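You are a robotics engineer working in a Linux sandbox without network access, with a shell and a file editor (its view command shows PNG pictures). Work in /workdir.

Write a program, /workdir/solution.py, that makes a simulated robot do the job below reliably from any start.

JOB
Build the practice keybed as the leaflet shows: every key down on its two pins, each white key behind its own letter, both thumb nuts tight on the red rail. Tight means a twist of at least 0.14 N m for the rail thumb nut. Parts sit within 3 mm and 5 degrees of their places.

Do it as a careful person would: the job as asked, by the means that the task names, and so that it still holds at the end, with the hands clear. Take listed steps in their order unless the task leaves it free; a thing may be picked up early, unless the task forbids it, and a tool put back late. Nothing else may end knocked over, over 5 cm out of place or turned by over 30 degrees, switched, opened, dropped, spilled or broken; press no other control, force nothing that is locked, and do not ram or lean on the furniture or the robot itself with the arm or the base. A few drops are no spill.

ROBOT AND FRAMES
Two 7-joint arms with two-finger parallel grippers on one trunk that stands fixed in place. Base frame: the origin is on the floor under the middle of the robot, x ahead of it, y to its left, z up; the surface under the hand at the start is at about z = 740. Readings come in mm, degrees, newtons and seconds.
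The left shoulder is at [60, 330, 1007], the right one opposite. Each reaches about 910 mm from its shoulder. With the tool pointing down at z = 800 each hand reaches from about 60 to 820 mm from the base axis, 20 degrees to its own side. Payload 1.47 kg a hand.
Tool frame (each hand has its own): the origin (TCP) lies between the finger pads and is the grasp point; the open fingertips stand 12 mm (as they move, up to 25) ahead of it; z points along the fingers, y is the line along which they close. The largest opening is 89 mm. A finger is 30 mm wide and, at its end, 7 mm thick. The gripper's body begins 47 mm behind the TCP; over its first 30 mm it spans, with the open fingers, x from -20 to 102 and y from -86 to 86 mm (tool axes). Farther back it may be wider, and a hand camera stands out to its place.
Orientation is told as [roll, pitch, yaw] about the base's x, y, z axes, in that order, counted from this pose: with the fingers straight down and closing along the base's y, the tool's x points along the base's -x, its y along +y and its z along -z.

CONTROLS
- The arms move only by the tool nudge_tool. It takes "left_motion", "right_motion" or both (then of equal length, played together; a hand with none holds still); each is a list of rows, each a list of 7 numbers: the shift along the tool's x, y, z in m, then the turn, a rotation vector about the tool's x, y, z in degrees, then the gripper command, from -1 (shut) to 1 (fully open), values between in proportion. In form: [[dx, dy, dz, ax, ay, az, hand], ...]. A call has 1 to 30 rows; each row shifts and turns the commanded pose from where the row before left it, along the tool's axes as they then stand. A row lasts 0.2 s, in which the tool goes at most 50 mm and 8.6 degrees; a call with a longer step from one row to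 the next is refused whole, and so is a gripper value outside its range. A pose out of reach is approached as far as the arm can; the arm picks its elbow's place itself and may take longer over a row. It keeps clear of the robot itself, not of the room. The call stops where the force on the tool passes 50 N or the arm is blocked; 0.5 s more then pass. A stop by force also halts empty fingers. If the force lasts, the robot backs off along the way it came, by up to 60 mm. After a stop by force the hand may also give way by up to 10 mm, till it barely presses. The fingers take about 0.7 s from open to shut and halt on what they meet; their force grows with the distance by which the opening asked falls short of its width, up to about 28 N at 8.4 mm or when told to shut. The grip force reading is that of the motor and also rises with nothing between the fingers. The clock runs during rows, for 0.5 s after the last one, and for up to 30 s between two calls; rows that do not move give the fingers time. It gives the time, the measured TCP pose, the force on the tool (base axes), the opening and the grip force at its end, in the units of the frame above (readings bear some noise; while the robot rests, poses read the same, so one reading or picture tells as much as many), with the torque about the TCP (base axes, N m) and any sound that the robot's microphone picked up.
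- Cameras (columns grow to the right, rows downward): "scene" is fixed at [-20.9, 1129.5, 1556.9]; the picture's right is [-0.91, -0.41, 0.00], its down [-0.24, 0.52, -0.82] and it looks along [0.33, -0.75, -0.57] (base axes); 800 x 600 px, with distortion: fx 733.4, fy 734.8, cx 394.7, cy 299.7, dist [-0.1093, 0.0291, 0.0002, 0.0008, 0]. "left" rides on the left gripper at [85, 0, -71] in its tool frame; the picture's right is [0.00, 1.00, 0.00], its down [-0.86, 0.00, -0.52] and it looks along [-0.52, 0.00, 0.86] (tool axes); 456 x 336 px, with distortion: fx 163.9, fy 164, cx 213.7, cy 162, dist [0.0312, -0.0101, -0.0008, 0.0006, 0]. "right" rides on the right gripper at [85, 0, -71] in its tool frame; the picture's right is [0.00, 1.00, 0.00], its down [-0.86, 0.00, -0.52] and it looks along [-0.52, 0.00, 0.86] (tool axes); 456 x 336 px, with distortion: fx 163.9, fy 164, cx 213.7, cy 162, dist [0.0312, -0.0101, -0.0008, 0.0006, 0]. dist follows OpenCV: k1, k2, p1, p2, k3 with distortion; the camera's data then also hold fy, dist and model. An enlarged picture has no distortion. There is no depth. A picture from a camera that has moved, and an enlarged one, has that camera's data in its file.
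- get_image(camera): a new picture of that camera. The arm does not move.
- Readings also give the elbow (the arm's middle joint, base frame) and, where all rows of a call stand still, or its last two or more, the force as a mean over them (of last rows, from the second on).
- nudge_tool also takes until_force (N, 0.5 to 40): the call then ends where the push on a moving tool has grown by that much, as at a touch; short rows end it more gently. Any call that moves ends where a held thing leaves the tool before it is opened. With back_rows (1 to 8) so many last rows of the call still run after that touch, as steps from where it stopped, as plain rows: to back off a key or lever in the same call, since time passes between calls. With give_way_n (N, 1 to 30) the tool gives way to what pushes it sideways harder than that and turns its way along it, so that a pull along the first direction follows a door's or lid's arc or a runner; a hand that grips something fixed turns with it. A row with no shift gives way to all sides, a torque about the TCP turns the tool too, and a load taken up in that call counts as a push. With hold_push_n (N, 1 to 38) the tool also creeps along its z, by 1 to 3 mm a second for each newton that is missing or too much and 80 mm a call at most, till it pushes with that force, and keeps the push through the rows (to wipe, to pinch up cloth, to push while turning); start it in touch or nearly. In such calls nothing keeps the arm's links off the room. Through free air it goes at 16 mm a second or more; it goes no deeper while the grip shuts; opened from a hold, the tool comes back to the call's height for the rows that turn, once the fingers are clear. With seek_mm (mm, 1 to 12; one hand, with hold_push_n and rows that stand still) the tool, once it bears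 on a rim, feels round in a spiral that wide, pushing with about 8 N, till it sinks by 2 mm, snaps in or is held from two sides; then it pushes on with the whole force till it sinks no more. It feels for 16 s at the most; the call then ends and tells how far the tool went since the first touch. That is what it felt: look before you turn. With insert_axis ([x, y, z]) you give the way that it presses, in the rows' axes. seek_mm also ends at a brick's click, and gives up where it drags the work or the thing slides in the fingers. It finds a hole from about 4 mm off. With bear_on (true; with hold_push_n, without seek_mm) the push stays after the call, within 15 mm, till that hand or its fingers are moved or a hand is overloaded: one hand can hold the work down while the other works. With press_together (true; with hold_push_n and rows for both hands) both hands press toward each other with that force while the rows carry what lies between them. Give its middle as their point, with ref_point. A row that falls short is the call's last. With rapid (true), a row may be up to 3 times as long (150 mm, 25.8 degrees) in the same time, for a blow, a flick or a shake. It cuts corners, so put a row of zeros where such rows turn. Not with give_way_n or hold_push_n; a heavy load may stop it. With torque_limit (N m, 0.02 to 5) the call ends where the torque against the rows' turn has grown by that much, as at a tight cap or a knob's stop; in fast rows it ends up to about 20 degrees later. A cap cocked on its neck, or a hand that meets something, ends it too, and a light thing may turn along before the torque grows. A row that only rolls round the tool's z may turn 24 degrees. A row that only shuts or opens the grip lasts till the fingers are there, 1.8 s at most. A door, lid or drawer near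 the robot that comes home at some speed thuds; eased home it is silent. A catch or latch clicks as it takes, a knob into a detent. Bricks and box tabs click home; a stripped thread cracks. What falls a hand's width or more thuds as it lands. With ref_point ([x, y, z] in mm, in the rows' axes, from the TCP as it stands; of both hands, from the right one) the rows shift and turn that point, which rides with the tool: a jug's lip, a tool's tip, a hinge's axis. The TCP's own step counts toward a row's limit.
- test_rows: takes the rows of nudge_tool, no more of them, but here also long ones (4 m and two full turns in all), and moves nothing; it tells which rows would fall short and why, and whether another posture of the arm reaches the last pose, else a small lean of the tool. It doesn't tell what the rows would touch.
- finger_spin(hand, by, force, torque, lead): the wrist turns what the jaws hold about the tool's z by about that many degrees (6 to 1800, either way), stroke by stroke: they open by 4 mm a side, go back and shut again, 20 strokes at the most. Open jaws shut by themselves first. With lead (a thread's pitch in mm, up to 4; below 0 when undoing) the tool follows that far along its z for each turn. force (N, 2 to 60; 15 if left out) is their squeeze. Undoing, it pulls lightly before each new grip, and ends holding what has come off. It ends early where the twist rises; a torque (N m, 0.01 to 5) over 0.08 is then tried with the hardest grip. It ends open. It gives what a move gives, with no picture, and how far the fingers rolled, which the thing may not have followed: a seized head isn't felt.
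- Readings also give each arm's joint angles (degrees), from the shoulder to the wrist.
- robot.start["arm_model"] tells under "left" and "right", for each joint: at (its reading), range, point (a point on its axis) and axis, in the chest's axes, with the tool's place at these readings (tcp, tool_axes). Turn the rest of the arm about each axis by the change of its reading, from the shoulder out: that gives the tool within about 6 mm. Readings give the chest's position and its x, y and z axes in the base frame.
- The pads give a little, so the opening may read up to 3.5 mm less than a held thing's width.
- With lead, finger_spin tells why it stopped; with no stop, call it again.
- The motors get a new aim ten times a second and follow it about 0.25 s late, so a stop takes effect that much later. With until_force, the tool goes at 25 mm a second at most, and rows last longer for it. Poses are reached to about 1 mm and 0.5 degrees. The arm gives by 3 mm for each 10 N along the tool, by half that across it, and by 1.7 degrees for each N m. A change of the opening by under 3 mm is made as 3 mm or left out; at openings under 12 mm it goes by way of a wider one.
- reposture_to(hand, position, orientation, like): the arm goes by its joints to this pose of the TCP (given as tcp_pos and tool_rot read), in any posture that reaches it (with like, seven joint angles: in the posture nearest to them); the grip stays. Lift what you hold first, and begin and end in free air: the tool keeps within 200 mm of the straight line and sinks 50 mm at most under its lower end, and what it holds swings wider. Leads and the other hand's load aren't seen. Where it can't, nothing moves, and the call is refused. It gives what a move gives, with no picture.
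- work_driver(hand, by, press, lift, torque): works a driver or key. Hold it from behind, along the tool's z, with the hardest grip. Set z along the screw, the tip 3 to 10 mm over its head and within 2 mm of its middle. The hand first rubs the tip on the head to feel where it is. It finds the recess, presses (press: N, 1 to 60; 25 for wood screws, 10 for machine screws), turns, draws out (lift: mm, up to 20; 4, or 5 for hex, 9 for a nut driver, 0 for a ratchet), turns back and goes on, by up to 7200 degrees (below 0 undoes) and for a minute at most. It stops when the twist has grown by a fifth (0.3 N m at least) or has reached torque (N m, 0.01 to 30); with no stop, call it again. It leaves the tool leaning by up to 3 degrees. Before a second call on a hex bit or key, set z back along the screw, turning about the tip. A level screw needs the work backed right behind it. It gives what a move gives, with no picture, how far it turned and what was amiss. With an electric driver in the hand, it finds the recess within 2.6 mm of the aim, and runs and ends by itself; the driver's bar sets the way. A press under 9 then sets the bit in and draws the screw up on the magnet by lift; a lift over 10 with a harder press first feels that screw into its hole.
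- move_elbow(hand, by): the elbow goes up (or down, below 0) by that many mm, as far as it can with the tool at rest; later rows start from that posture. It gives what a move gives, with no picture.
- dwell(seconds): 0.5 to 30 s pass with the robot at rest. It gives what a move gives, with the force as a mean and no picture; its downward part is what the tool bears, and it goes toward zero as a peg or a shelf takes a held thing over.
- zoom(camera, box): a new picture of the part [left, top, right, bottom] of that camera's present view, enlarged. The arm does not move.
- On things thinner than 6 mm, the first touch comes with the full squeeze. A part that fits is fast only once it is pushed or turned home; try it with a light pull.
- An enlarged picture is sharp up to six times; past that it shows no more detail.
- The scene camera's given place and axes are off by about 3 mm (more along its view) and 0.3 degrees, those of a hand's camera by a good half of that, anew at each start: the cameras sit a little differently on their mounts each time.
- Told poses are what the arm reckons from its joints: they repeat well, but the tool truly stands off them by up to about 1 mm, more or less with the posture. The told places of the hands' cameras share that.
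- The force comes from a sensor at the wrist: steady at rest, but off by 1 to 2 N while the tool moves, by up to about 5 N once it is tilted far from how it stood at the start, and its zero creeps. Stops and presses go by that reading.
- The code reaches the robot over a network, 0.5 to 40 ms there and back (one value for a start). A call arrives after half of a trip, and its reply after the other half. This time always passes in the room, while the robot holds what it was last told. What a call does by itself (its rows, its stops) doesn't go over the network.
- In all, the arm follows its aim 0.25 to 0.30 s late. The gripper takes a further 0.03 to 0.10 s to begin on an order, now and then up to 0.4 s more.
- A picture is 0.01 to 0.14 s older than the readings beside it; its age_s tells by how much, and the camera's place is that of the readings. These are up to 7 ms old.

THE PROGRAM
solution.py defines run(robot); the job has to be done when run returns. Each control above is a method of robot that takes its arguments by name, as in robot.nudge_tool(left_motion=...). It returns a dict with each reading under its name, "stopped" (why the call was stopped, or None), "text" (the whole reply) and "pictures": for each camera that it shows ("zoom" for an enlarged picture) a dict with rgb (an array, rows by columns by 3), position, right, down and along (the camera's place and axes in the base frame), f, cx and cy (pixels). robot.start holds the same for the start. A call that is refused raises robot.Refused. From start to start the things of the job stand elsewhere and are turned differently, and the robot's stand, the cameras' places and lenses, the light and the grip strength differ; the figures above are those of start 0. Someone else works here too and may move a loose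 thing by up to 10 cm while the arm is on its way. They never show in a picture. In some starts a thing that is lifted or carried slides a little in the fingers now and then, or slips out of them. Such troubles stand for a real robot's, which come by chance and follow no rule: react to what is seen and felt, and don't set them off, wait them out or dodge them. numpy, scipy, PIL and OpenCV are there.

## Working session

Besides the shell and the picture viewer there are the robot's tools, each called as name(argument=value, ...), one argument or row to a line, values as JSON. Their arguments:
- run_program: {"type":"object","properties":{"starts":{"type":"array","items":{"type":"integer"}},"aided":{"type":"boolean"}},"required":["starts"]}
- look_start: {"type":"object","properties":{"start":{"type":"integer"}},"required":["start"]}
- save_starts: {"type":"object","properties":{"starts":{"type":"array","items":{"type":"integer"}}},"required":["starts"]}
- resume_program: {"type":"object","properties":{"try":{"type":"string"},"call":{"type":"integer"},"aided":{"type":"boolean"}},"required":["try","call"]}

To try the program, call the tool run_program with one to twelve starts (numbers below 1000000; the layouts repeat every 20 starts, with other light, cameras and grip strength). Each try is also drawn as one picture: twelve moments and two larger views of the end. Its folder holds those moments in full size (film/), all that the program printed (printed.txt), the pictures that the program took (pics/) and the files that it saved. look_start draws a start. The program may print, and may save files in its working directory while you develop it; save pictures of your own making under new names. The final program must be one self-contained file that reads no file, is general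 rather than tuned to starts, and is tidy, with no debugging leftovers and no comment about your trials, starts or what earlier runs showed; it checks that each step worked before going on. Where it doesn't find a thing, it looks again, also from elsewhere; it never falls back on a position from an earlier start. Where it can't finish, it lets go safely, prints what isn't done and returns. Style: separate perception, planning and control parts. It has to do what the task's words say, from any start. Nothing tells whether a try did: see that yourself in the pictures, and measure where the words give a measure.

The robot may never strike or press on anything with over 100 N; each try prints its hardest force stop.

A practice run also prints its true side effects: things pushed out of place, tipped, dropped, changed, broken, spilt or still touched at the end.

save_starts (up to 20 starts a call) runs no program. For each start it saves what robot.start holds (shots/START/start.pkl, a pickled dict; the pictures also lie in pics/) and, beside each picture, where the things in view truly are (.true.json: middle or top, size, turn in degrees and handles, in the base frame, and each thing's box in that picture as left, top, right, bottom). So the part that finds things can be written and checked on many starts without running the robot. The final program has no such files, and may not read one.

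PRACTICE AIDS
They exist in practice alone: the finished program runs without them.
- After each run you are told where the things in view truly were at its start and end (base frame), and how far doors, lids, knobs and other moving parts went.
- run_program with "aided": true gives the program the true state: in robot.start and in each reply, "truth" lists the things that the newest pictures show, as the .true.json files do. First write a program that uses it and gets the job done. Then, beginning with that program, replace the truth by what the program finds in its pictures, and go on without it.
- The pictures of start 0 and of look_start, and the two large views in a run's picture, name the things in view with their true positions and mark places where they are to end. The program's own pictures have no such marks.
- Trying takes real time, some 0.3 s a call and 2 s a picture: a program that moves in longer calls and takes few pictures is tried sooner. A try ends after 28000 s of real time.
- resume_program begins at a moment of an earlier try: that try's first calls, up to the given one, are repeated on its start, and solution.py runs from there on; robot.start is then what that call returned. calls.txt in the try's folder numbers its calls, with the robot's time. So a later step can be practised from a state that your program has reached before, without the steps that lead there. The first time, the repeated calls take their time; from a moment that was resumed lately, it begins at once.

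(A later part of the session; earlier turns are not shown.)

```bash
cd /workdir && cat src/30_perception*
```

```text
# ======================================================================================
# Perception
# ======================================================================================

def chroma_and_light(rgb, blur):
    red, green, blue = cv2.split(np.log(cv2.GaussianBlur(rgb.astype(np.float32), (0, 0), blur) + 8))
    return np.stack([red - green, green - blue]), (red + green + blue) / 3


def colour_cast(rgb):
    """How far the mat's colour in this picture is from its true one; None without a mat."""
    chroma, light = chroma_and_light(rgb, 1.5)
    chroma, centre = chroma[:, (light > 4.0) & (light < 5.1)].T, MAT_CHROMA
    for radius in (0.11, 0.09, 0.07, 0.06):
        near = chroma[np.linalg.norm(chroma - centre, axis=1) < radius]
        if len(near) < 0.05 * light.size:
            return None
        centre = np.median(near, axis=0)
    return centre - MAT_CHROMA


class View:
    """A pinhole picture with its camera's place, and what stands between it and the room."""

    def __init__(self, rgb, valid, eye, axes, focal, centre, own_hand, cast):
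        self.rgb = rgb.astype(np.float32)
        self.valid = cv2.erode(valid.astype(np.uint8), np.ones((7, 7)), borderValue=0)
        self.eye, self.axes, self.focal, self.centre = eye, axes, focal, centre
        self.own_hand = own_hand
        self._chroma, self._light = chroma_and_light(rgb, 0.7)
        if cast is not None:
            self._chroma -= cast[:, None, None]
        self._paints = {}

    def project(self, points):
        local = (points - self.eye) @ self.axes.T
        return self.centre + self.focal * local[..., :2] / np.maximum(local[..., 2:], 1e-3)

    @staticmethod
    def sample(image, pixels):
        grid = np.clip(pixels, -9, 9999).astype(np.float32).reshape(len(pixels), -1, 2)
        values = cv2.remap(image, grid, None, cv2.INTER_LINEAR)
        return values.reshape(pixels.shape[:-1] + image.shape[2:])

    def shows(self, points):
        return self.sample(self.valid, self.project(points)) > 0

    def paint(self, index):
        """For each pixel, from 0 to 1, how well it fits that paint."""
        if index not in self._paints:
            self._paints[index] = (self._match(PAINT_NAMES[index]) * self.valid).astype(np.float32)
        return self._paints[index]

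    def _match(self, name):
        if name == "hole":
            around = cv2.morphologyEx(self._light, cv2.MORPH_CLOSE, np.ones((25, 25)))
            return (np.clip((around - self._light - 0.15) / 0.25, 0, 1)
                    * np.clip((4.9 - self._light) / 0.4, 0, 1))
        (u0, v0), (u1, v1), width, (darkest, lightest) = PAINTS[name]
        u, v, du, dv = self._chroma[0] - u0, self._chroma[1] - v0, u1 - u0, v1 - v0
        share = np.clip((u * du + v * dv) / (du * du + dv * dv), 0, 1)
        miss = ((u - share * du) ** 2 + (v - share * dv) ** 2) / width ** 2
        miss += (np.maximum(np.maximum(darkest - self._light, self._light - lightest), 0) / 0.2) ** 2
        match = 1 / (1 + miss * miss)
        if name == "brass":
            return np.maximum(match, np.clip((self._light - 5.3) / 0.12, 0, 1))
        return match


class Camera:
    """A hand's camera. Windows are [left, top, right, bottom] in tangents from its axis."""

    def __init__(self, robot, side):
        self.robot, self.side = robot, side
        self.cast, self.offset = None, np.zeros(3)
        lens = (robot.start.get("pictures") or {}).get(side)
        lens = lens or robot.get_image(camera=side)["pictures"][side]
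        self.size = np.array(lens["rgb"].shape[1::-1], float)
        self.focal, self.middle = lens["f"], np.array([lens["cx"], lens["cy"]])
        self.distortion = [*lens.get("dist", (0, 0))[1::-1], 1]

    def _tiles(self, low, high, zoom):
        tile, half = self.size / self.focal / zoom, self.size / zoom / 2
        counts = np.maximum(1, np.ceil(((high - low) / tile - 0.1) / 0.92)).astype(int)
        rows = [np.linspace(a + 0.48 * t, b - 0.48 * t, n) if n > 1 else [(a + b) / 2]
                for a, b, t, n in zip(low, high, tile, counts)]
        for aim in np.array(list(product(*rows))):
            pixel = self.middle + self.focal * aim * np.polyval(self.distortion, aim @ aim)
            pixel = np.clip(pixel, half, self.size - half)
            box = [int(round(edge)) for edge in (*(pixel - half), *(pixel + half))]
            yield self.robot.zoom(camera=self.side, box=box)["pictures"]["zoom"]

    def view(self, window, zoom, own_hand):
        """Joins enlarged pictures into one view of the window."""
        low = np.maximum(window[:2], -self.middle / self.focal)
        high = np.minimum(window[2:], (self.size - self.middle) / self.focal)
        focal = self.focal * zoom
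        canvas = tuple(((high - low) * focal).astype(int))
        total, weight, places = 0.0, 0.0, []
        for picture in self._tiles(low, high, zoom):
            scale, centre = focal / picture["f"], np.array([picture["cx"], picture["cy"]])
            warp = np.c_[np.eye(2) * scale, -low * focal - scale * centre]
            ramps = [np.minimum(np.minimum(np.arange(n), np.arange(n)[::-1]), 12)
                     for n in picture["rgb"].shape[:2]]
            feather = cv2.warpAffine(np.outer(*ramps).astype(np.float32), warp, canvas)
            total += feather[..., None] * cv2.warpAffine(
                picture["rgb"].astype(np.float32), warp, canvas,
                flags=cv2.INTER_CUBIC, borderMode=cv2.BORDER_REPLICATE)
            weight += feather
            places.append([picture[key] for key in ("position", "right", "down", "along")])
        eye, *axes = np.mean(places, axis=0)
        rgb = np.clip(total / np.maximum(weight, 1e-6)[..., None], 0, 255)
        if self.cast is None:
            self.cast = colour_cast(rgb)
        return View(rgb, weight > 0, eye + self.offset @ axes, np.array(axes), focal, -low * focal,
                    own_hand, self.cast)

    def calibrate(self, hand):
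        """Finds how the camera sits on its mount from the open fingers; False if they don't show."""
        view = self.view((-0.65, -0.1, 0.65, 0.7), 2.1, Solid())
        fingers = fit([view], open_fingers_shape(), hand, (3, 3, 3, 0.1, 0.1, 0.1))
        if fingers.quality > POSSIBLE:
            self.offset += view.axes @ (hand - fingers.place)[:3, 3]
        return fingers.quality > POSSIBLE


class Outline:
    """The marks of a shape that a view shows at a pose, and the evidence for borders near them."""

    STEP = 0.5

    def __init__(self, view, shape, place, cover, reach, limit=700):
        self.view = view
        marks = shape.placed(place).marks
        point, _, normal, across = marks.transpose(1, 0, 2)
        frontal = (normal * unit(view.eye - point)).sum(axis=1)
        chosen = np.flatnonzero((frontal > 0.12) & view.shows(point))
        self.shown = len(chosen) / max((frontal > 0.12).sum(), 1)
        if len(chosen) > 3 * limit:
            chosen = chosen[np.linspace(0, len(chosen) - 1, 3 * limit).astype(int)]
        point, along, normal, across = marks[chosen].transpose(1, 0, 2)
        pixel = view.project(point)
        tangent = unit(view.project(point + 0.1 * along) - pixel)
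        inward = np.c_[tangent[:, 1], -tangent[:, 0]]
        breadth = ((view.project(point + across) - pixel) * inward).sum(axis=1)
        solid = view.own_hand + cover + shape.solid.placed(place)
        seen = (breadth > 2.5) & ~solid.hides(view.eye, point + 0.1 * normal)
        seen &= ~solid.hides(view.eye, point + 0.1 * normal + 1.5 * unit(across))
        self.count = seen.sum()
        if not self.count:
            return
        self.paints, self.frontal = shape.paints[chosen][seen], frontal[chosen][seen]
        self.groups = 2 * self.paints + (np.abs(shape.marks[chosen][seen, 1, 0]) < 0.7)
        self.offsets = np.arange(-reach, reach + 0.1, self.STEP)
        self._read(pixel[seen], inward[seen], tangent[seen], breadth[seen])
        self._linearise(shape.marks[chosen][seen, 0], place, pixel[seen], inward[seen])

    def _read(self, pixel, inward, tangent, breadth):
        view = self.view
        line = pixel[:, None] + self.offsets[:, None] * inward[:, None]

        def colours(offset):
            return sum(view.sample(view.rgb, line + offset * inward[:, None] + aside * tangent[:, None])
                       for aside in (-1, 0, 1)) / 3

        inner, outer = colours(0.75), colours(-0.75)
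        self.slope = np.linalg.norm(inner - outer, axis=2)
        contrast = self.slope / (np.linalg.norm(inner + outer, axis=2) / 2 + 30)
        step = (np.clip(breadth / 2, 1.5, 3)[:, None] * inward)[:, None]
        self.inside, outside = np.zeros((2, *contrast.shape))
        for paint in np.unique(self.paints):
            rows = self.paints == paint
            self.inside[rows] = view.sample(view.paint(paint), (line + step)[rows])
            outside[rows] = view.sample(view.paint(paint), (line - step)[rows])
        peak = self.slope >= maximum_filter1d(self.slope, 5, axis=1)
        peak[:, [0, -1]] = False
        peak &= view.sample(view.valid, line) > 0
        self.evidence = (peak * contrast ** 2 / (contrast ** 2 + 0.07 ** 2)
                         * (0.1 + 0.9 * self.inside) * (1 - 0.5 * outside))

    def _linearise(self, local, place, pixel, inward):
        """How far each mark moves across its border for each part of a twist."""
        moves = [self.view.project(carry(place @ twist_pose(axis * 0.01), local)) - pixel
                 for axis in np.eye(6)]
        self.jacobian = np.stack([(move * inward).sum(axis=1) for move in moves], axis=1) / 0.01

    def borders(self):
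        """The offset of the likeliest border at each mark, and its evidence."""
        rows = np.arange(self.count)
        nearness = 1 / (1 + (self.offsets / self.offsets[-1]) ** 2)
        best = np.clip((self.evidence * nearness).argmax(axis=1), 1, len(self.offsets) - 2)
        before, peak, after = (self.slope[rows, best + k] for k in (-1, 0, 1))
        fraction = np.clip((before - after) / (2 * (before - 2 * peak + after) - 1e-6), -0.5, 0.5)
        return self.offsets[best] + self.STEP * fraction, self.evidence[rows, best]


@dataclass
class Fit:
    place: np.ndarray
    quality: float = 0.0   # from 0 to 1: how well paints and borders agree with the pictures
    shown: float = 0.0     # the share of its marks that lie within a picture


def outlines(views, shape, place, cover, reach):
    found = (Outline(view, shape, place, cover, reach) for view in views)
    return [outline for outline in found if outline.count >= 8]


def rough_twist(found, spread):
    """Draws twists from a narrowing cloud, for the one that lays most marks on borders."""
    jacobian = np.vstack([outline.jacobian for outline in found])
    groups = np.concatenate([outline.groups for outline in found])
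    weights = 1 / np.sqrt(np.bincount(groups)[groups])
    evidence = np.vstack([outline.evidence for outline in found]) * weights[:, None] / weights.sum()
    stride = len(groups) // 300 + 1
    jacobian, evidence = jacobian[::stride], evidence[::stride] * stride
    rows, middle = np.arange(len(evidence)), evidence.shape[1] // 2
    draws = np.random.default_rng(0).standard_normal((500, 6))
    draws[0] = 0
    mean, root = np.zeros(6), np.diag(spread)
    for blur in (5, 4, 3, 2.5, 2, 1.5, 1):
        span = int(blur / Outline.STEP) * 2
        table = np.max([np.roll(evidence, k, axis=1) * (1 - abs(k) / (span + 1))
                        for k in range(-span, span + 1)], axis=0)
        table[:, [0, -1]] = 0
        twists = mean + draws @ root.T
        cells = np.rint(twists @ jacobian.T / Outline.STEP).astype(int) + middle
        scores = table[rows, np.clip(cells, 0, 2 * middle)].sum(axis=1)
        elite = twists[np.argsort(0.004 * ((twists / spread) ** 2).sum(axis=1) - scores)[:30]]
        mean = elite[0]
        root = np.linalg.cholesky(1.3 * np.cov(elite.T) + np.diag((0.03 * spread) ** 2))
    return mean


def fine_twist(found, drift, spread):
    """Robust least squares of the borders' offsets, held near the expected pose by the spread."""
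    jacobian = np.vstack([outline.jacobian for outline in found])
    offset, evidence = np.hstack([outline.borders() for outline in found])
    twist, prior = np.zeros(6), 1 / spread ** 2
    for scale in (2.0, 1.2, 0.8, 0.6, 0.5):
        weight = evidence / (1 + ((offset - jacobian @ twist) / scale) ** 2) ** 2
        twist = np.linalg.solve(jacobian.T * weight @ jacobian + np.diag(prior),
                                jacobian.T @ (weight * offset) - prior * drift)
    return twist


def judge(found):
    """The agreement of paints and borders; each paint has a say, lengthwise and crosswise."""
    groups = np.concatenate([outline.groups for outline in found])
    support = []
    for outline in found:
        near = np.abs(outline.offsets) <= 1.1
        support.append(0.7 * np.minimum(1, 1.6 * outline.evidence[:, near].max(axis=1))
                       + 0.3 * outline.inside[:, near].mean(axis=1))
    weights = np.concatenate([outline.frontal for outline in found]) ** 2
    totals = np.bincount(groups, weights)
    means = np.bincount(groups, weights * np.concatenate(support)) / (totals + 1e-9)
    return np.exp(np.average(np.log(means + 0.01), weights=np.minimum(totals, 25)))


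def fit(views, shape, expected, spread, cover=Solid()):
    """Finds a shape near its expected pose; the spread is along and about the shape's own axes."""
    spread = np.array(spread, float)
    found = outlines(views, shape, expected, cover, 1)
    if not found:
        return Fit(expected)
    blur = max(np.percentile(np.linalg.norm(o.jacobian * spread, axis=1), 80) for o in found)
    found = outlines(views, shape, expected, cover, int(np.clip(2.5 * blur, 6, 45)))
    place = expected @ twist_pose(rough_twist(found, spread))
    for reach in (5, 3, 2):
        found = outlines(views, shape, place, cover, reach)
        if not found:
            return Fit(expected)
        place = place @ twist_pose(fine_twist(found, twist_between(expected, place), spread))
    found = outlines(views, shape, place, cover, 2)
    if not found:
        return Fit(expected)
    return Fit(place, judge(found), max(outline.shown for outline in found))


class Scanner:
    """Slides the upward faces of a shape over a view, at every turn, to propose where it lies."""

    CELL, RANGE, MARGIN = 2.5, 380.0, 64

    def __init__(self, view, level):
        self.view, self.level, self._layers = view, level, {}
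        cells = np.arange(-self.RANGE, self.RANGE + 1, self.CELL)
        ahead = view.eye + view.axes[2] * 0.4 * (view.eye[2] - level)
        grid = np.stack(np.meshgrid(ahead[0] + cells, ahead[1] + cells, level, indexing="ij"), -1)[:, :, 0]
        x, y, height, width = np.array(cv2.boundingRect(view.shows(grid).astype(np.uint8)))[[1, 0, 3, 2]]
        self.grid = grid[x:x + height, y:y + width]

    def _layer(self, paint, z, inside):
        key = paint, z, inside
        if key not in self._layers:
            layer = self.view.sample(self.view.paint(paint), self.view.project(self.grid + (0, 0, z)))
            if inside:
                layer = (layer + cv2.dilate(layer, np.ones((3, 3)))) / 2
            padding = (self.MARGIN + 1, self.MARGIN + 1), (0, self.MARGIN)
            self._layers[key] = np.pad(layer, padding).ravel()
        return self._layers[key]

    def _probes(self, shape):
        """Points that should show a face's paint, and points beside the face that should not."""
        upward = shape.marks[:, 2, 2] > 0.8
        paints = np.unique(shape.paints[upward])
        for paint in paints:
            marks = shape.marks[upward & (shape.paints == paint)]
            marks = marks[np.linspace(0, len(marks), min(len(marks) // 6 + 3, 16),
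                                      endpoint=False).astype(int)]
            for point, _, _, across in marks:
                depth = np.linalg.norm(across)
                for offset, sign in ((min(depth / 2, 5), 1.0), (-5, -0.6)):
                    weight = 1000 * sign / len(marks) / len(paints)
                    layer = self._layer(paint, round(point[2]), sign > 0)
                    yield (point + across / depth * offset)[:2], (layer * weight).astype(np.int16)

    def proposals(self, shape, period, count):
        """The best few poses, each with its score."""
        if not self.grid.size:
            return []
        points, layers = zip(*self._probes(shape))
        rows, columns = self.grid.shape[:2]
        stride = columns + self.MARGIN
        best, turn = np.zeros((2, rows * stride), np.int16)
        for yaw in range(0, int(period), 3):
            total = np.zeros_like(best)
            cells = np.rint(np.array(points) @ pose(yaw=yaw)[:2, :2].T / self.CELL).astype(int)
            for start, layer in zip((cells[:, 0] + self.MARGIN + 1) * stride + cells[:, 1], layers):
                total += layer[start:start + total.size]
            turn[total > best] = yaw
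            np.maximum(best, total, out=best)
        best, turn = (values.reshape(rows, stride)[:, :columns].copy() for values in (best, turn))
        places, least = [], max(350, 0.6 * best.max())
        while len(places) < count and best.max() > least:
            i, j = np.unravel_index(best.argmax(), best.shape)
            places.append((best[i, j], pose(*self.grid[i, j], yaw=turn[i, j])))
            cv2.circle(best, (int(j), int(i)), 4, 0, -1)
        return places


FLAT, RAISED, ASKEW = (3, 3, 0.6, 0.2, 0.2, 2), (3, 3, 2.5, 1.5, 1, 2), (5, 5, 7, 9, 7, 4)
POSSIBLE, LIKELY, PLAIN, SURE, CERTAIN = 0.42, 0.52, 0.6, 0.66, 0.88


@dataclass(eq=False)
class Item:
    """A loose part as it was last seen."""
    kind: Kind
    place: np.ndarray
    trust: float

    @property
    def solid(self):
        return self.kind.shape.solid.placed(self.place)

    @property
    def roll(self):
        """The quarter turn about its length that it lies at."""
        return 90 * round(np.degrees(np.arctan2(self.place[2, 1], self.place[2, 2])) / 90) % 360

    def overlaps(self, solid):
        core = Solid(self.solid.poses, 0.4 * self.solid.halves)
        return solid.gap(core.points(step=10)) < -1

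    def covers(self, solid, eye):
        """Whether most of it lies in line with the solid, as seen from the eye."""
        return solid.hides(eye, eye + 2 * (carry(self.place, self.kind.points[::5]) - eye)).mean() > 0.75


def better(*fits):
    return max(fits, key=lambda found: found.quality)


def fit_loosely(views, shape, place, spread, cover):
    found = fit(views, shape, place, spread, cover)
    return fit(views, shape, found.place, np.array(spread) / 2, cover)


def fit_either(view, shape, usual, unusual, cover=Solid()):
    """Fits a shape for two cases, each a pose and a spread; the second has to be clearly better."""
    first = fit([view], shape, *usual, cover)
    if first.quality < CERTAIN:
        second = fit_loosely([view], shape, *unusual, cover)
        if second.quality > first.quality + 0.06:
            return second
    return first


def examine(views, kind, place, level, cover):
    """Fits a loose part near a pose: as lying flat at that level, or else askew on something."""
    rest, eye = kind.resting(Item(kind, place, 0).roll), views[0].eye
    shape, start = kind.shape.placed(rest), place @ inverse(rest)

    def fit_flat(near):
        sight = near[:3, 3] - eye
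        flat = pose(*eye + sight * (level - eye[2]) / sight[2], yaw=heading(near))
        return fit(views, shape, flat, FLAT, cover)

    best = fit_flat(start)
    if best.quality < CERTAIN:
        askew = better(fit(views, shape, start, RAISED, cover), fit_loosely(views, shape, start, ASKEW, cover))
        if askew.quality > max(best.quality, POSSIBLE):
            best = better(best, fit_flat(askew.place))
        if askew.quality > best.quality + 0.11:
            best = askew
    return Item(kind, best.place @ rest, best.quality * min(1.0, 0.4 + 0.7 * best.shown))


def distinct(items, eye=None):
    """The items without those that share their room, or their line of sight, with a more trusted one."""
    kept = []
    for item in sorted(items, key=lambda item: -item.trust):
        if not any(item.overlaps(other.solid) or other.overlaps(item.solid)
                   or (eye is not None and item.covers(other.solid, eye)) for other in kept):
            kept.append(item)
    return kept


def propose(view, kinds, levels, fallen=False):
    """Guesses at parts of these kinds at one of these heights; the likeliest first."""
    guesses = []
    for level in levels:
        scanner = Scanner(view, level)
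        for kind in kinds:
            for roll in kind.rolls if fallen else (0,):
                rest, period = kind.resting(roll), 360 if roll % 180 else kind.period
                found = scanner.proposals(kind.shape.placed(rest), period, 3 * kind.count)
                guesses += [Item(kind, place @ rest, score) for score, place in found]
    return sorted(guesses, key=lambda guess: -guess.trust)


def detect(views, guesses, level, cover):
    """The parts that are really there, of those guessed at."""
    items = []
    for guess in guesses:
        if not guess.overlaps(sum((item.solid for item in items if item.trust > 0.8), cover)):
            items.append(examine(views, guess.kind, guess.place, level, cover))
    return distinct(item for item in items if item.trust > LIKELY and not item.overlaps(cover))


def detect_frame(view, shape, level):
    """The likeliest fit of the frame, with what is built on it, anywhere in the view."""
    proposals = Scanner(view, level).proposals(shape, 360, 3)
    fits = [fit([view], shape, place, (4, 4, 5, 0.3, 0.3, 2)) for _, place in proposals]
    return max(fits, key=lambda found: found.quality * found.shown, default=Fit(pose()))


def find_held(view, kind, hand, expected):
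    """Fits a part in the hand, where it sits as expected or else has slid and pitched."""
    pads = hand @ pose(z=kind.depth / 2 - FINGERTIP)
    inside = inverse(pads) @ expected
    found = fit_either(view, kind.shape.placed(inside), (pads, (0.8, 0.7, 0.5, 0.3, 0.15, 0.3)),
                       (pads, (5, 0.7, 4, 0.3, 6, 0.3)))
    return Fit(found.place @ inside, found.quality)


def displacement(kind, first, second):
    """How far apart any point of a part is between two poses."""
    return min(np.linalg.norm(carry(place, kind.points) - carry(second, kind.points), axis=1).max()
               for place in kind.alike(first))


class Scene:
    """What has been seen on the bench."""

    TABLE, MAT = 740.0, 12.0

    def __init__(self):
        self.frame, self.leaflet = None, Solid()
        self.built = []   # the steps that are done
        self.loose = []   # the parts that are still to be fitted
        self.mat = None   # the region that is known to be mat

    @property
    def level(self):
        return self.TABLE + self.MAT if self.frame is None else self.frame[2, 3]

    @property
    def assembly(self):
        return sum((step.kind.shape.placed(step.seat) for step in self.built), FRAME)

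    @property
    def fixed(self):
        """The solid of the frame with all that is built on it."""
        return Solid() if self.frame is None else self.assembly.solid.placed(self.frame)

    def seat(self, step):
        return self.frame @ step.seat

    def miss(self, step, item):
        """How far a part is from the step's seat."""
        return displacement(step.kind, item.place, self.seat(step))

    def height(self, step, place):
        """How far a pose is above the step's seat."""
        return (inverse(self.seat(step)) @ place)[2, 3]

    def standing(self, without=None):
        pins = Solid() if self.frame is None else PINS.placed(self.frame)
        return sum((item.solid for item in self.loose if item is not without), self.fixed + pins)

    def is_borne(self, item):
        """Whether a part at this pose would rest on the bench or on something that stands there."""
        points = carry(item.place, item.kind.points)
        lowest, may_be_off_mat = points[:, 2].min() - self.level, self.fixed.gap(points) > 80
        if lowest < 6:
            return lowest > -6 - self.MAT * may_be_off_mat
        return self.standing(without=item).gap(points) < 6

    def items(self, kind):
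        return [item for item in self.loose if item.kind is kind]

    def wanted(self, kind):
        return kind.count - sum(step.kind is kind for step in self.built)

    def missing(self):
        return [kind for kind in KINDS
                if sum(item.trust > SURE for item in self.items(kind)) < self.wanted(kind)]

    def next_items(self, kind):
        """The parts of that kind to choose from: first those that lie on top of something."""
        astray = [item for item in self.items(kind) if item.trust > PLAIN
                  and carry(item.place, kind.points)[:, 2].max() > self.level + 44]
        return astray or self.items(kind)

    def neighbours(self, items):
        """The other loose parts that lie close against one of these."""
        return [other for other in self.loose if other not in items and any(
            item.solid.gap(carry(other.place, other.kind.points)) < 15 for item in items)]

    def find_frame(self, view, cover=Solid()):
        """Updates the frame's pose; False if the view doesn't show it well."""
        found = Fit(pose())
        if self.frame is not None:
            found = fit([view], self.assembly, levelled(self.frame), (2, 2, 2, 0.2, 0.2, 0.7), cover)
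        if found.quality < POSSIBLE:
            found = detect_frame(view, self.assembly, self.level)
        if found.quality < POSSIBLE or found.shown < 0.2:
            return False
        self.frame = found.place
        return True

    def find_leaflet(self, views):
        """Fits the leaflet, which stands close behind the frame."""
        behind = levelled(self.frame) @ pose(x=131)
        found = fit(views, LEAFLET, behind, (20, 25, 1, 0.3, 1.5, 4))
        found = fit(views, LEAFLET, found.place, (4, 6, 1, 0.3, 1.5, 1))
        self.leaflet = LEAFLET.solid.placed(found.place if found.quality > LIKELY else behind)

    def admit(self, found):
        ranked = distinct([*self.loose, *found])
        self.loose = [item for kind in KINDS for item in
                      [item for item in ranked if item.kind is kind][:self.wanted(kind)]]

    def find_parts(self, view, kinds):
        """Adds the parts of these kinds that stand upright on the mat."""
        guesses = propose(view, kinds, [self.level])
        self.admit(filter(self.is_borne, detect([view], guesses, self.level, self.fixed + self.leaflet)))

    def strays(self, views, kind, hints=()):
        """What may be a fallen part of that kind, on any side and at any height; the likeliest first."""
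        eye = views[0].eye
        seats = {step: Item(kind, self.seat(step), 0) for step in STEPS if step.kind is kind}
        known = [item for item in self.items(kind) if item.trust > SURE]
        known += [seats.pop(step) for step in self.built if step in seats]

        def new(items):
            return [item for item in items if not item.overlaps(self.fixed)
                    and not any(item.covers(other.solid, eye) for other in known)]

        def credible(item):
            return item.trust > SURE and (self.is_borne(item) or len(views) > 1 and item.trust > 0.75)

        levels = self.level + np.array([0, -self.MAT, 20, 40])
        guesses = new(propose(views[0], [kind], levels, fallen=True))[:60]
        found = detect(views, [*hints, *guesses, *seats.values()], self.level, self.fixed + self.leaflet)
        found = distinct(filter(credible, new(found)), eye)
        return [item for item in distinct(self.loose + found) if item in found]

    def note_mat(self):
        """Takes all that lies between the frame and the flat parts round it to be mat."""
        points = [carry(self.frame, FRAME.solid.points())]
        for item in self.loose:
            if item.trust > SURE and tilt(item.place) < 1 and abs(item.place[2, 3] - self.level) < 3:
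                end = np.array([item.kind.length / 2 - 5, 0, 0])
                points.append(carry(item.place, [end, -end]))
        self.mat = Delaunay(np.vstack(points)[:, :2])

    def refresh(self, view, item):
        """Updates a loose part from a close view, or forgets it if it isn't there."""
        seen = examine([view], item.kind, item.place, self.level, self.standing(without=item))
        item.place, item.trust = seen.place, seen.trust
        if seen.trust < PLAIN:
            self.loose.remove(item)
        return seen.trust >= PLAIN

    def review(self, view):
        """Updates all the loose parts that lie in plain sight."""
        for item in list(self.loose):
            points = carry(item.place, item.kind.points[::7])
            if (view.shows(points) & ~view.own_hand.hides(view.eye, points)).all():
                self.refresh(view, item)

    def find_seated(self, view, step):
        """The part of this step as it sits on the frame."""
        others = sum((done.kind.shape.solid.placed(done.seat)
                      for done in self.built if done is not step), FRAME.solid).placed(self.frame)
        seat = self.seat(step)
        found = fit_either(view, step.kind.shape, (seat, (1, 1, 0.5, 0.3, 0.2, 0.7)),
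                           (seat @ pose(z=6), (2, 2, 7, 3, 7, 2)), others)
        return Item(step.kind, found.place, found.quality)
```

```bash
cd /workdir && cat src/40_planning* src/50_control*
```

```text
# ======================================================================================
# Planning
# ======================================================================================

SIDES = {"left": 1, "right": -1}
SHOULDER_X, SHOULDER_Y, REACH = 60.0, 330.0, 705.0
LOOK_GAP, HOVER_GAP, TRAVEL_GAP, LEAFLET_GAP = 34.0, 5.0, 9.0, 10.0


def wrap(degrees):
    return (degrees + 180) % 360 - 180


def from_shoulder(side, place):
    """The distance and the bearing of a pose from that arm's shoulder."""
    x, y = place[0, 3] - SHOULDER_X, place[1, 3] - SIDES[side] * SHOULDER_Y
    return np.hypot(x, y), np.degrees(np.arctan2(y, x))


def wound_yaw(side, place, winding=120.0):
    """The hand's yaw counted through full turns; a wrist winds outward from -45 to 315 degrees."""
    middle = from_shoulder(side, place)[1] + SIDES[side] * winding
    return middle + wrap(heading(place) - middle)


def strain(side, place):
    """A cost for poses near the end of the arm's reach or of the wrist's turn."""
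    reach, bearing = from_shoulder(side, place)
    winding = SIDES[side] * (wound_yaw(side, place) - bearing)
    if reach > REACH or winding < -50:
        return np.inf
    return max(0, reach - 620) / 15 + max(0, -25 - winding) / 3


def effort(side, first, second):
    """About the seconds that a hand needs from one pose to another."""
    return distance(first, second) / 230 + abs(wound_yaw(side, second) - wound_yaw(side, first)) / 40


def parking(side):
    return pose(300, 450 * SIDES[side], 1080, yaw=25 * SIDES[side])


def stations(scene):
    """Hand poses from which the bench can be searched: first the three that cover the mat."""
    x, y = (460, 130) if scene.frame is None else scene.frame[:2, 3]
    offsets = [(-60, 0, 240), (-50, 280, 330), (-50, -280, 330), (-110, 300, 230), (-110, -300, 230),
               (40, 400, 300), (40, -400, 300), (-60, 560, 330), (-60, -560, 330), (-160, 0, 330)]
    return [pose(x + dx, y + dy, scene.level + dz) for dx, dy, dz in offsets]


def station_over(place, level, height):
    return pose(place[0, 3] + (160 - height) / 2, place[1, 3], level + height)


def second_station(place, level, eye):
    """A close station that sees a place from another side than the eye does, so that its height shows."""
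    aside = (place[1, 3] - eye[1]) * 210 / (eye[2] - level)
    return shifted(station_over(place, level, 140), y=np.copysign(max(0, 60 - abs(aside)), aside))


def aimed(side, station):
    """The station, drawn within the arm's easy reach and turned within its wrist's range."""
    reach, bearing = from_shoulder(side, station)
    shoulder = np.array([SHOULDER_X, SIDES[side] * SHOULDER_Y])
    x, y = shoulder + (station[:2, 3] - shoulder) * np.clip(reach, 260, 620) / reach
    return pose(x, y, station[2, 3], yaw=SIDES[side] * max(0, SIDES[side] * bearing - 28))


def legs(start, end, turn):
    """Waypoints from start to end that turn about the vertical by that much, a quarter at a time."""
    count = int(abs(turn) // 90) + 1
    path = []
    for share in np.arange(1, count) / count:
        path.append(pose(yaw=share * turn) @ start)
        path[-1][:3, 3] = (1 - share) * start[:3, 3] + share * end[:3, 3]
    return path + [end]


def subdivide(start, end, stride, turn):
    """Poses from start to end, both included, at most that far apart."""
    twist = twist_between(start, end)
    count = int(max(np.linalg.norm(twist[:3]) / stride, np.linalg.norm(twist[3:]) / turn)) + 1
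    return [start @ twist_pose(twist * i / count) for i in range(count + 1)]


@dataclass(eq=False)
class Load:
    """A part in a hand."""
    kind: Kind
    place: np.ndarray    # the part's pose in the hand's axes
    width: float

    @property
    def solid(self):
        return self.kind.shape.solid.placed(self.place)


@dataclass(eq=False)
class Pick:
    """Which hand takes which part, and how."""
    side: str
    item: Item
    hold: Hold
    seat: np.ndarray = None   # in the frame's axes, if the part goes straight there
    onward: Hold = None       # the other hand's grip, if the part is handed over to be turned up
    lean: float = 0.0         # of the hand when it lets go, if the part is tipped over to be turned up
    opening: float = 0.0

    @property
    def grip(self):
        return self.item.place @ self.hold.place

    @property
    def load(self):
        return Load(self.item.kind, inverse(self.hold.place), self.hold.width)


class Planner:
    """Chooses hands, grips and ways that keep clear of what the scene holds."""

    def __init__(self, scene):
        self.scene = scene

    def raised(self, place, body):
        """The pose, lifted until the body is above everything on the mat."""
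        standing = self.scene.standing()
        top = standing.points()[:, 2].max() if len(standing.poses) else self.scene.level + STUD_TOP
        lowest = carry(place, body.points())[:, 2].min()
        return shifted(place, z=max(0, top + TRAVEL_GAP - lowest))

    def drawn_in(self, side, body):
        """A pose over the mat and near the shoulder, where the arm can swing its elbow either way."""
        return self.raised(pose(380, 150 * SIDES[side], self.scene.level + 110), body)

    def route(self, side, start, goal, body, yaw=None):
        """Waypoints up, across and down that pass the leaflet, or None."""
        turn = wound_yaw(side, goal) - (wound_yaw(side, start) if yaw is None else yaw)
        up, over = self.raised(start, body), self.raised(goal, body)
        front = np.inf if self.scene.frame is None else self.scene.frame[0, 3] - 40
        up_front, over_front = (shifted(p, x=min(0, front - p[0, 3])) for p in (up, over))
        up_high, over_high = (at_height(p, max(p[2, 3], self.scene.level + 345)) for p in (up, over))
        points = body.points(step=25)
        for before, after in (([up], [over]), ([up, up_front], [over]), ([up], [over_front, over]),
                              ([up, up_front], [over_front, over]), ([up_high], [over_high, over])):
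            path = before + legs(before[-1], after[0], turn) + after[1:]
            gaps = [self.scene.leaflet.gap(carry(place, points))
                    for a, b in pairwise(path) for place in subdivide(a, b, 25, 12)]
            if min(gaps) >= min(LEAFLET_GAP, gaps[0] - 1):
                return path + [goal]
        return None

    def clearance(self, place, opening, without=None):
        """The room round the hand at this pose."""
        hand, standing = hand_solid(opening).placed(place), self.scene.standing(without)
        return min(hand.gap(standing.points(step=7)), self.scene.leaflet.gap(hand.points(step=25)) - 5)

    def set_opening(self, pick):
        """Opens the fingers as widely as there is room for; False if there is none."""
        ground = carry(pick.item.place, pick.item.kind.points)[:, 2].min()
        for play in (18, 12, 7, 4):
            pick.opening = pick.hold.width + play
            lowest = carry(pick.grip, hand_solid(pick.opening).points())[:, 2].min()
            if lowest > ground and self.clearance(pick.grip, pick.opening, pick.item) > 0.5:
                return True
        return False

    def hover(self, step, seat):
        """The part's pose just above its pins."""
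        return self.scene.frame @ pose(z=step.lead + HOVER_GAP) @ seat

    def descent(self, step, load, hand):
        """How far the hand may go down: till its load is seated, or its fingers have no more room."""
        above = inverse(self.scene.frame) @ hand
        tips = carry(above, gripper_solid(load.width).points())[:, 2].min()
        return min(self.scene.height(step, hand @ load.place) + 1, tips - step.floor)

    def direct_picks(self, step, places):
        """The picks that lead straight to the step's seat, the best first."""
        kind, ranked = step.kind, []
        upright = [item for item in self.scene.next_items(kind) if item.roll == 0]
        for side, item, turn, seat, shallow in product(
                SIDES, upright, kind.alike(pose()), kind.alike(step.seat), (False, True)):
            hold = kind.hold(shallow=shallow)
            pick = Pick(side, item, Hold(turn @ hold.place, hold.width), seat @ inverse(turn))
            target = self.scene.frame @ seat @ hold.place
            if abs(heading(seat)) < 100:
                cost = (effort(side, places[side], pick.grip) + 2 * effort(side, pick.grip, target)
                        + strain(side, pick.grip) + strain(side, target) + abs(heading(seat)) / 15
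                        + 20 * max(0, 0.8 - item.trust) + 15 * shallow)
                ranked.append((cost, pick))
        return best_first(ranked)

    def relay_picks(self, items):
        """The picks by which one of the parts can be laid down elsewhere or turned up, the best first."""
        ranked = []
        for side, item, x, shallow in product(SIDES, items, range(-72, 73, 8), (False, True)):
            kind = item.kind
            if abs(x) > kind.length / 2 - 2:
                continue
            holds = [kind.hold(item.roll, x, yaw, shallow) for yaw in (0, 180)]
            if kind is NUT and item.roll % 180 == 0:
                holds = [Hold(turn @ holds[0].place, holds[0].width) for turn in kind.alike(pose())]
            for hold in holds:
                pick = Pick(side, item, hold)
                if item.roll and x >= GIVER_X:
                    pick.onward = handover(side, pick.load)
                cost = (effort(side, parking(side), pick.grip) + strain(side, pick.grip)
                        + abs(heading(hold.place)) / 60 + (x / 18) ** 2 + 20 * (1 - item.trust)
                        + 3 * shallow - 40 * (pick.onward is not None))
                ranked.append((cost, pick))
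        return best_first(ranked)

    def tipping_picks(self, items):
        """The picks that take a fallen nut by its rim, at the corner of the fingertips that will dip."""
        ranked = []
        for side, item in product(SIDES, items):
            fallen, axis = tilt(item.place), item.place[:3, 2]
            if item.kind is not NUT or fallen < 30:
                continue
            x, y, z = carry(item.place, (0, 0, NUT_HEIGHT - 4.75))
            tips = max(z - 5, carry(item.place, NUT.points)[:, 2].min() + 2)
            for yaw in range(0, 360, 30) if fallen > 150 else [np.degrees(np.arctan2(-axis[1], -axis[0]))]:
                grip = pose(x, y, tips + FINGERTIP, yaw=yaw) @ pose(x=-7)
                pick = Pick(side, item, Hold(inverse(item.place) @ grip, NUT.length), lean=min(fallen, 72))
                ranked.append((effort(side, parking(side), grip) + strain(side, grip), pick))
        return best_first(ranked)

    def free_places(self, length):
        """Places on the mat, along or across the frame, where there is room for something that long."""
        cell, frame = 4, levelled(self.scene.frame)
        standing = self.scene.standing() + self.scene.leaflet
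        grid = np.stack(np.meshgrid(range(-200, 160, cell), range(-440, 440, cell), 8, indexing="ij"), -1)
        room = np.array([standing.gaps(row) * (self.scene.mat.find_simplex(row[:, :2]) >= 0)
                         for row in carry(frame, grid[:, :, 0])])
        for axis, yaw in enumerate((0, 90)):
            lane = minimum_filter1d(room, max(1, int((length - 20) / cell)), axis)
            while lane.max() > 21:
                i, j = np.unravel_index(lane.argmax(), lane.shape)
                place = frame @ pose(*grid[i, j, 0, :2], yaw=yaw)
                yield from (place @ pose(y=y) for y in ((0,) if lane[i, j] > 35 else (0, -3, 3)))
                cv2.circle(lane, (int(j), int(i)), 15, 0, -1)

    def tippings(self, side, load, lean):
        """Poses just over the mat, and well inside it, for a leaning hand; the best first."""
        body, ranked = hand_solid(load.width) + load.solid, []
        low = pose(x=-50, z=3 - carry(pose(pitch=lean), body.points())[:, 2].min(), pitch=lean)
        for spot, turn in product(self.free_places(200), (0, 180)):
            hand = spot @ pose(yaw=turn) @ low
            wrist = hand @ pose(z=230)
            if strain(side, hand) < np.inf and self.clearance(hand, load.width + 20) > 10:
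                ranked.append((abs(from_shoulder(side, wrist)[0] - 380) / 3
                               + distance(hand, self.scene.frame @ pose(y=230 * SIDES[side])), hand))
        return best_first(ranked)

    def set_downs(self, side, load, step):
        """Poses on the mat for a held part, the best for its step first."""
        kind, seat, ranked = load.kind, self.scene.seat(step), []
        roll = Item(kind, load.place, 0).roll
        rest, hold = kind.resting(roll), kind.hold(roll, shallow=True)
        for spot, turn in product(self.free_places(kind.length), (0, 180)):
            lying = spot @ pose(yaw=turn)
            hand = lying @ rest @ inverse(load.place)
            onward = min(strain(other, grip) + strain(other, seat) + effort(other, grip, seat)
                         for other in SIDES for grip in kind.alike(lying))
            cost = strain(side, hand) + effort(side, parking(side), hand) / 2 + min(onward, 60)
            if cost < np.inf:
                room = min(self.clearance(hand, load.width + 8),
                           self.clearance(lying @ rest @ hold.place, hold.width + 8))
                if room > 0.5:
                    ranked.append((cost + 2 * max(0, 8 - room), lying @ rest))
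        return best_first(ranked)


def best_first(ranked):
    return [choice for cost, choice in sorted(ranked, key=lambda pair: pair[0]) if cost < np.inf]


GIVER_X, TAKER_X = 32.0, -28.0


def handover(side, load):
    """The other hand's grip that turns a held part a quarter toward upright, or None."""
    kind = load.kind
    roll = Item(kind, inverse(pose(yaw=heading(load.place))) @ load.place, 0).roll
    for turned in (roll + 90, roll - 90):
        hold = kind.hold(turned % 360, TAKER_X, heading(load.place), shallow=True)
        leans = (load.place @ hold.place)[1, 2]
        if leans * SIDES[side] < -0.5 and (roll == 180 or turned % kind.period == 0):
            return hold
    return None


# ======================================================================================
# Control
# ======================================================================================

class Mishap(Exception):
    """Something did not go as planned; the step may be tried again."""


class Hand:
    """One arm with its gripper and its camera. Paths are lists of poses in the base frame."""

    TO_TOOL = np.array([-0.001, 0.001, -0.001, -1, 1, -1])
    POSTURE = [70, -35, -40, 122, -22, 84, -139]

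    def __init__(self, robot, side):
        self.robot, self.side, self.camera = robot, side, Camera(robot, side)
        self.asked, self.load = FULL_OPENING, None
        self._note(robot.start)

    def _note(self, reply):
        self.place = pose(*reply[f"{self.side}_tcp_pos"], *reply[f"{self.side}_tool_rot"][::-1])
        self.opening = reply[f"{self.side}_gripper_width"]
        self.joints = reply[f"{self.side}_joint angles"]

    @property
    def yaw(self):
        return wound_yaw(self.side, self.place, self.joints[6] + 160)

    @property
    def body(self):
        """The solid of the hand and its load, in the hand's axes."""
        return hand_solid(self.opening) + (self.load.solid if self.load else Solid())

    @property
    def burden(self):
        """The solid of its load, in the base frame."""
        return self.load.solid.placed(self.place) if self.load else Solid()

    def view(self, window, zoom):
        return self.camera.view(window, zoom, gripper_solid(self.opening).placed(self.place))

    def _rows(self, path, stride, turn, pause):
        twists = []
        for start, end in pairwise([self.place, *path]):
            if distance(start, end) > 0.02 or angle(start, end) > 0.02:
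                twists += [twist_between(a, b) for a, b in pairwise(subdivide(start, end, stride, turn))]
                twists += [np.zeros(6)] * pause
        grip = 2 * self.asked / FULL_OPENING - 1
        return [[*map(float, twist * self.TO_TOOL), grip] for twist in twists + [np.zeros(6)]]

    def can_follow(self, path):
        rows = self._rows(path, 1000, 100, pause=0)[:30]
        return "fall short" not in self.robot.test_rows(**{f"{self.side}_motion": rows})["text"]

    def _play(self, rows, **options):
        """Plays the rows; gives why they were stopped, or None."""
        stopped = None
        while rows and not stopped:
            reply = self.robot.nudge_tool(**{f"{self.side}_motion": rows[:30]}, **options)
            self._note(reply)
            rows, stopped = rows[30:], reply["stopped"]
            if self.load and self.opening < self.load.width - 5:
                self.load = None
                raise Mishap("the part slipped out of the fingers")
        return stopped

    def move(self, *path, stride=46.0, pause=1):
        stopped = self._play(self._rows(path, stride, 8.0, pause))
        if stopped or distance(self.place, path[-1]) > 5:
            raise Mishap(f"the {self.side} hand did not get there: {stopped or 'it fell short'}")

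    def settle(self, goal):
        """Repeats small corrections, against the play of the joints, till the load is plumb over the goal."""
        corners = self.load.solid.points()
        for tolerance in np.linspace(0.4, 0.8, 10):
            aside = (carry(goal, corners) - carry(self.place, corners))[:, :2]
            if np.linalg.norm(aside, axis=1).max() < tolerance:
                return
            self.move(self.place @ twist_pose(0.6 * twist_between(self.place, goal)), pause=0)

    def probe(self, goal, force=5.0, stride=2.5):
        """Goes gently toward the goal until it touches; gives the distance that is left."""
        touched = self._play(self._rows([goal], stride, 1.0, pause=0), until_force=force)
        return distance(self.place, goal) if touched else 0.0

    def lift(self, by):
        """Goes straight up, slowly at first."""
        self.move(*(shifted(self.place, z=z) for z in (3, 8, 16, by)), pause=0)

    def set_fingers(self, opening):
        self.asked = float(np.clip(opening, 0, FULL_OPENING))
        self._play(self._rows([], 1, 1, pause=0))

    def grasp(self, load):
        self.set_fingers(0)
        if abs(self.opening - load.width) > 4:
            self.set_fingers(max(self.opening, load.width) + 8)
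            raise Mishap(f"the fingers did not close on the {load.kind.name}")
        self.load = load

    def release(self, play=5.0):
        width, self.load = self.load.width, None
        self.set_fingers(width + play)

    def take_working_posture(self):
        """Brings an arm that starts with its elbow the other way round into the usual posture."""
        if self.joints[0] < 0 or self.joints[6] > 0:
            home = parking(self.side)
            self._note(self.robot.reposture_to(
                hand=self.side, position=home[:3, 3].tolist(),
                orientation=[0, 0, float(heading(home))], like=self.POSTURE))

    def spin(self, by, **options):
        """Turns a nut along its thread; gives how far, and whether the twist reached its limit."""
        self.load = None
        reply = self.robot.finger_spin(hand=self.side, by=by, lead=np.sign(by) * THREAD_PITCH, **options)
        self._note(reply)
        self.asked = self.opening
        return reply["fingers rolled"], "torque asked for" in (reply["stopped"] or "")
```

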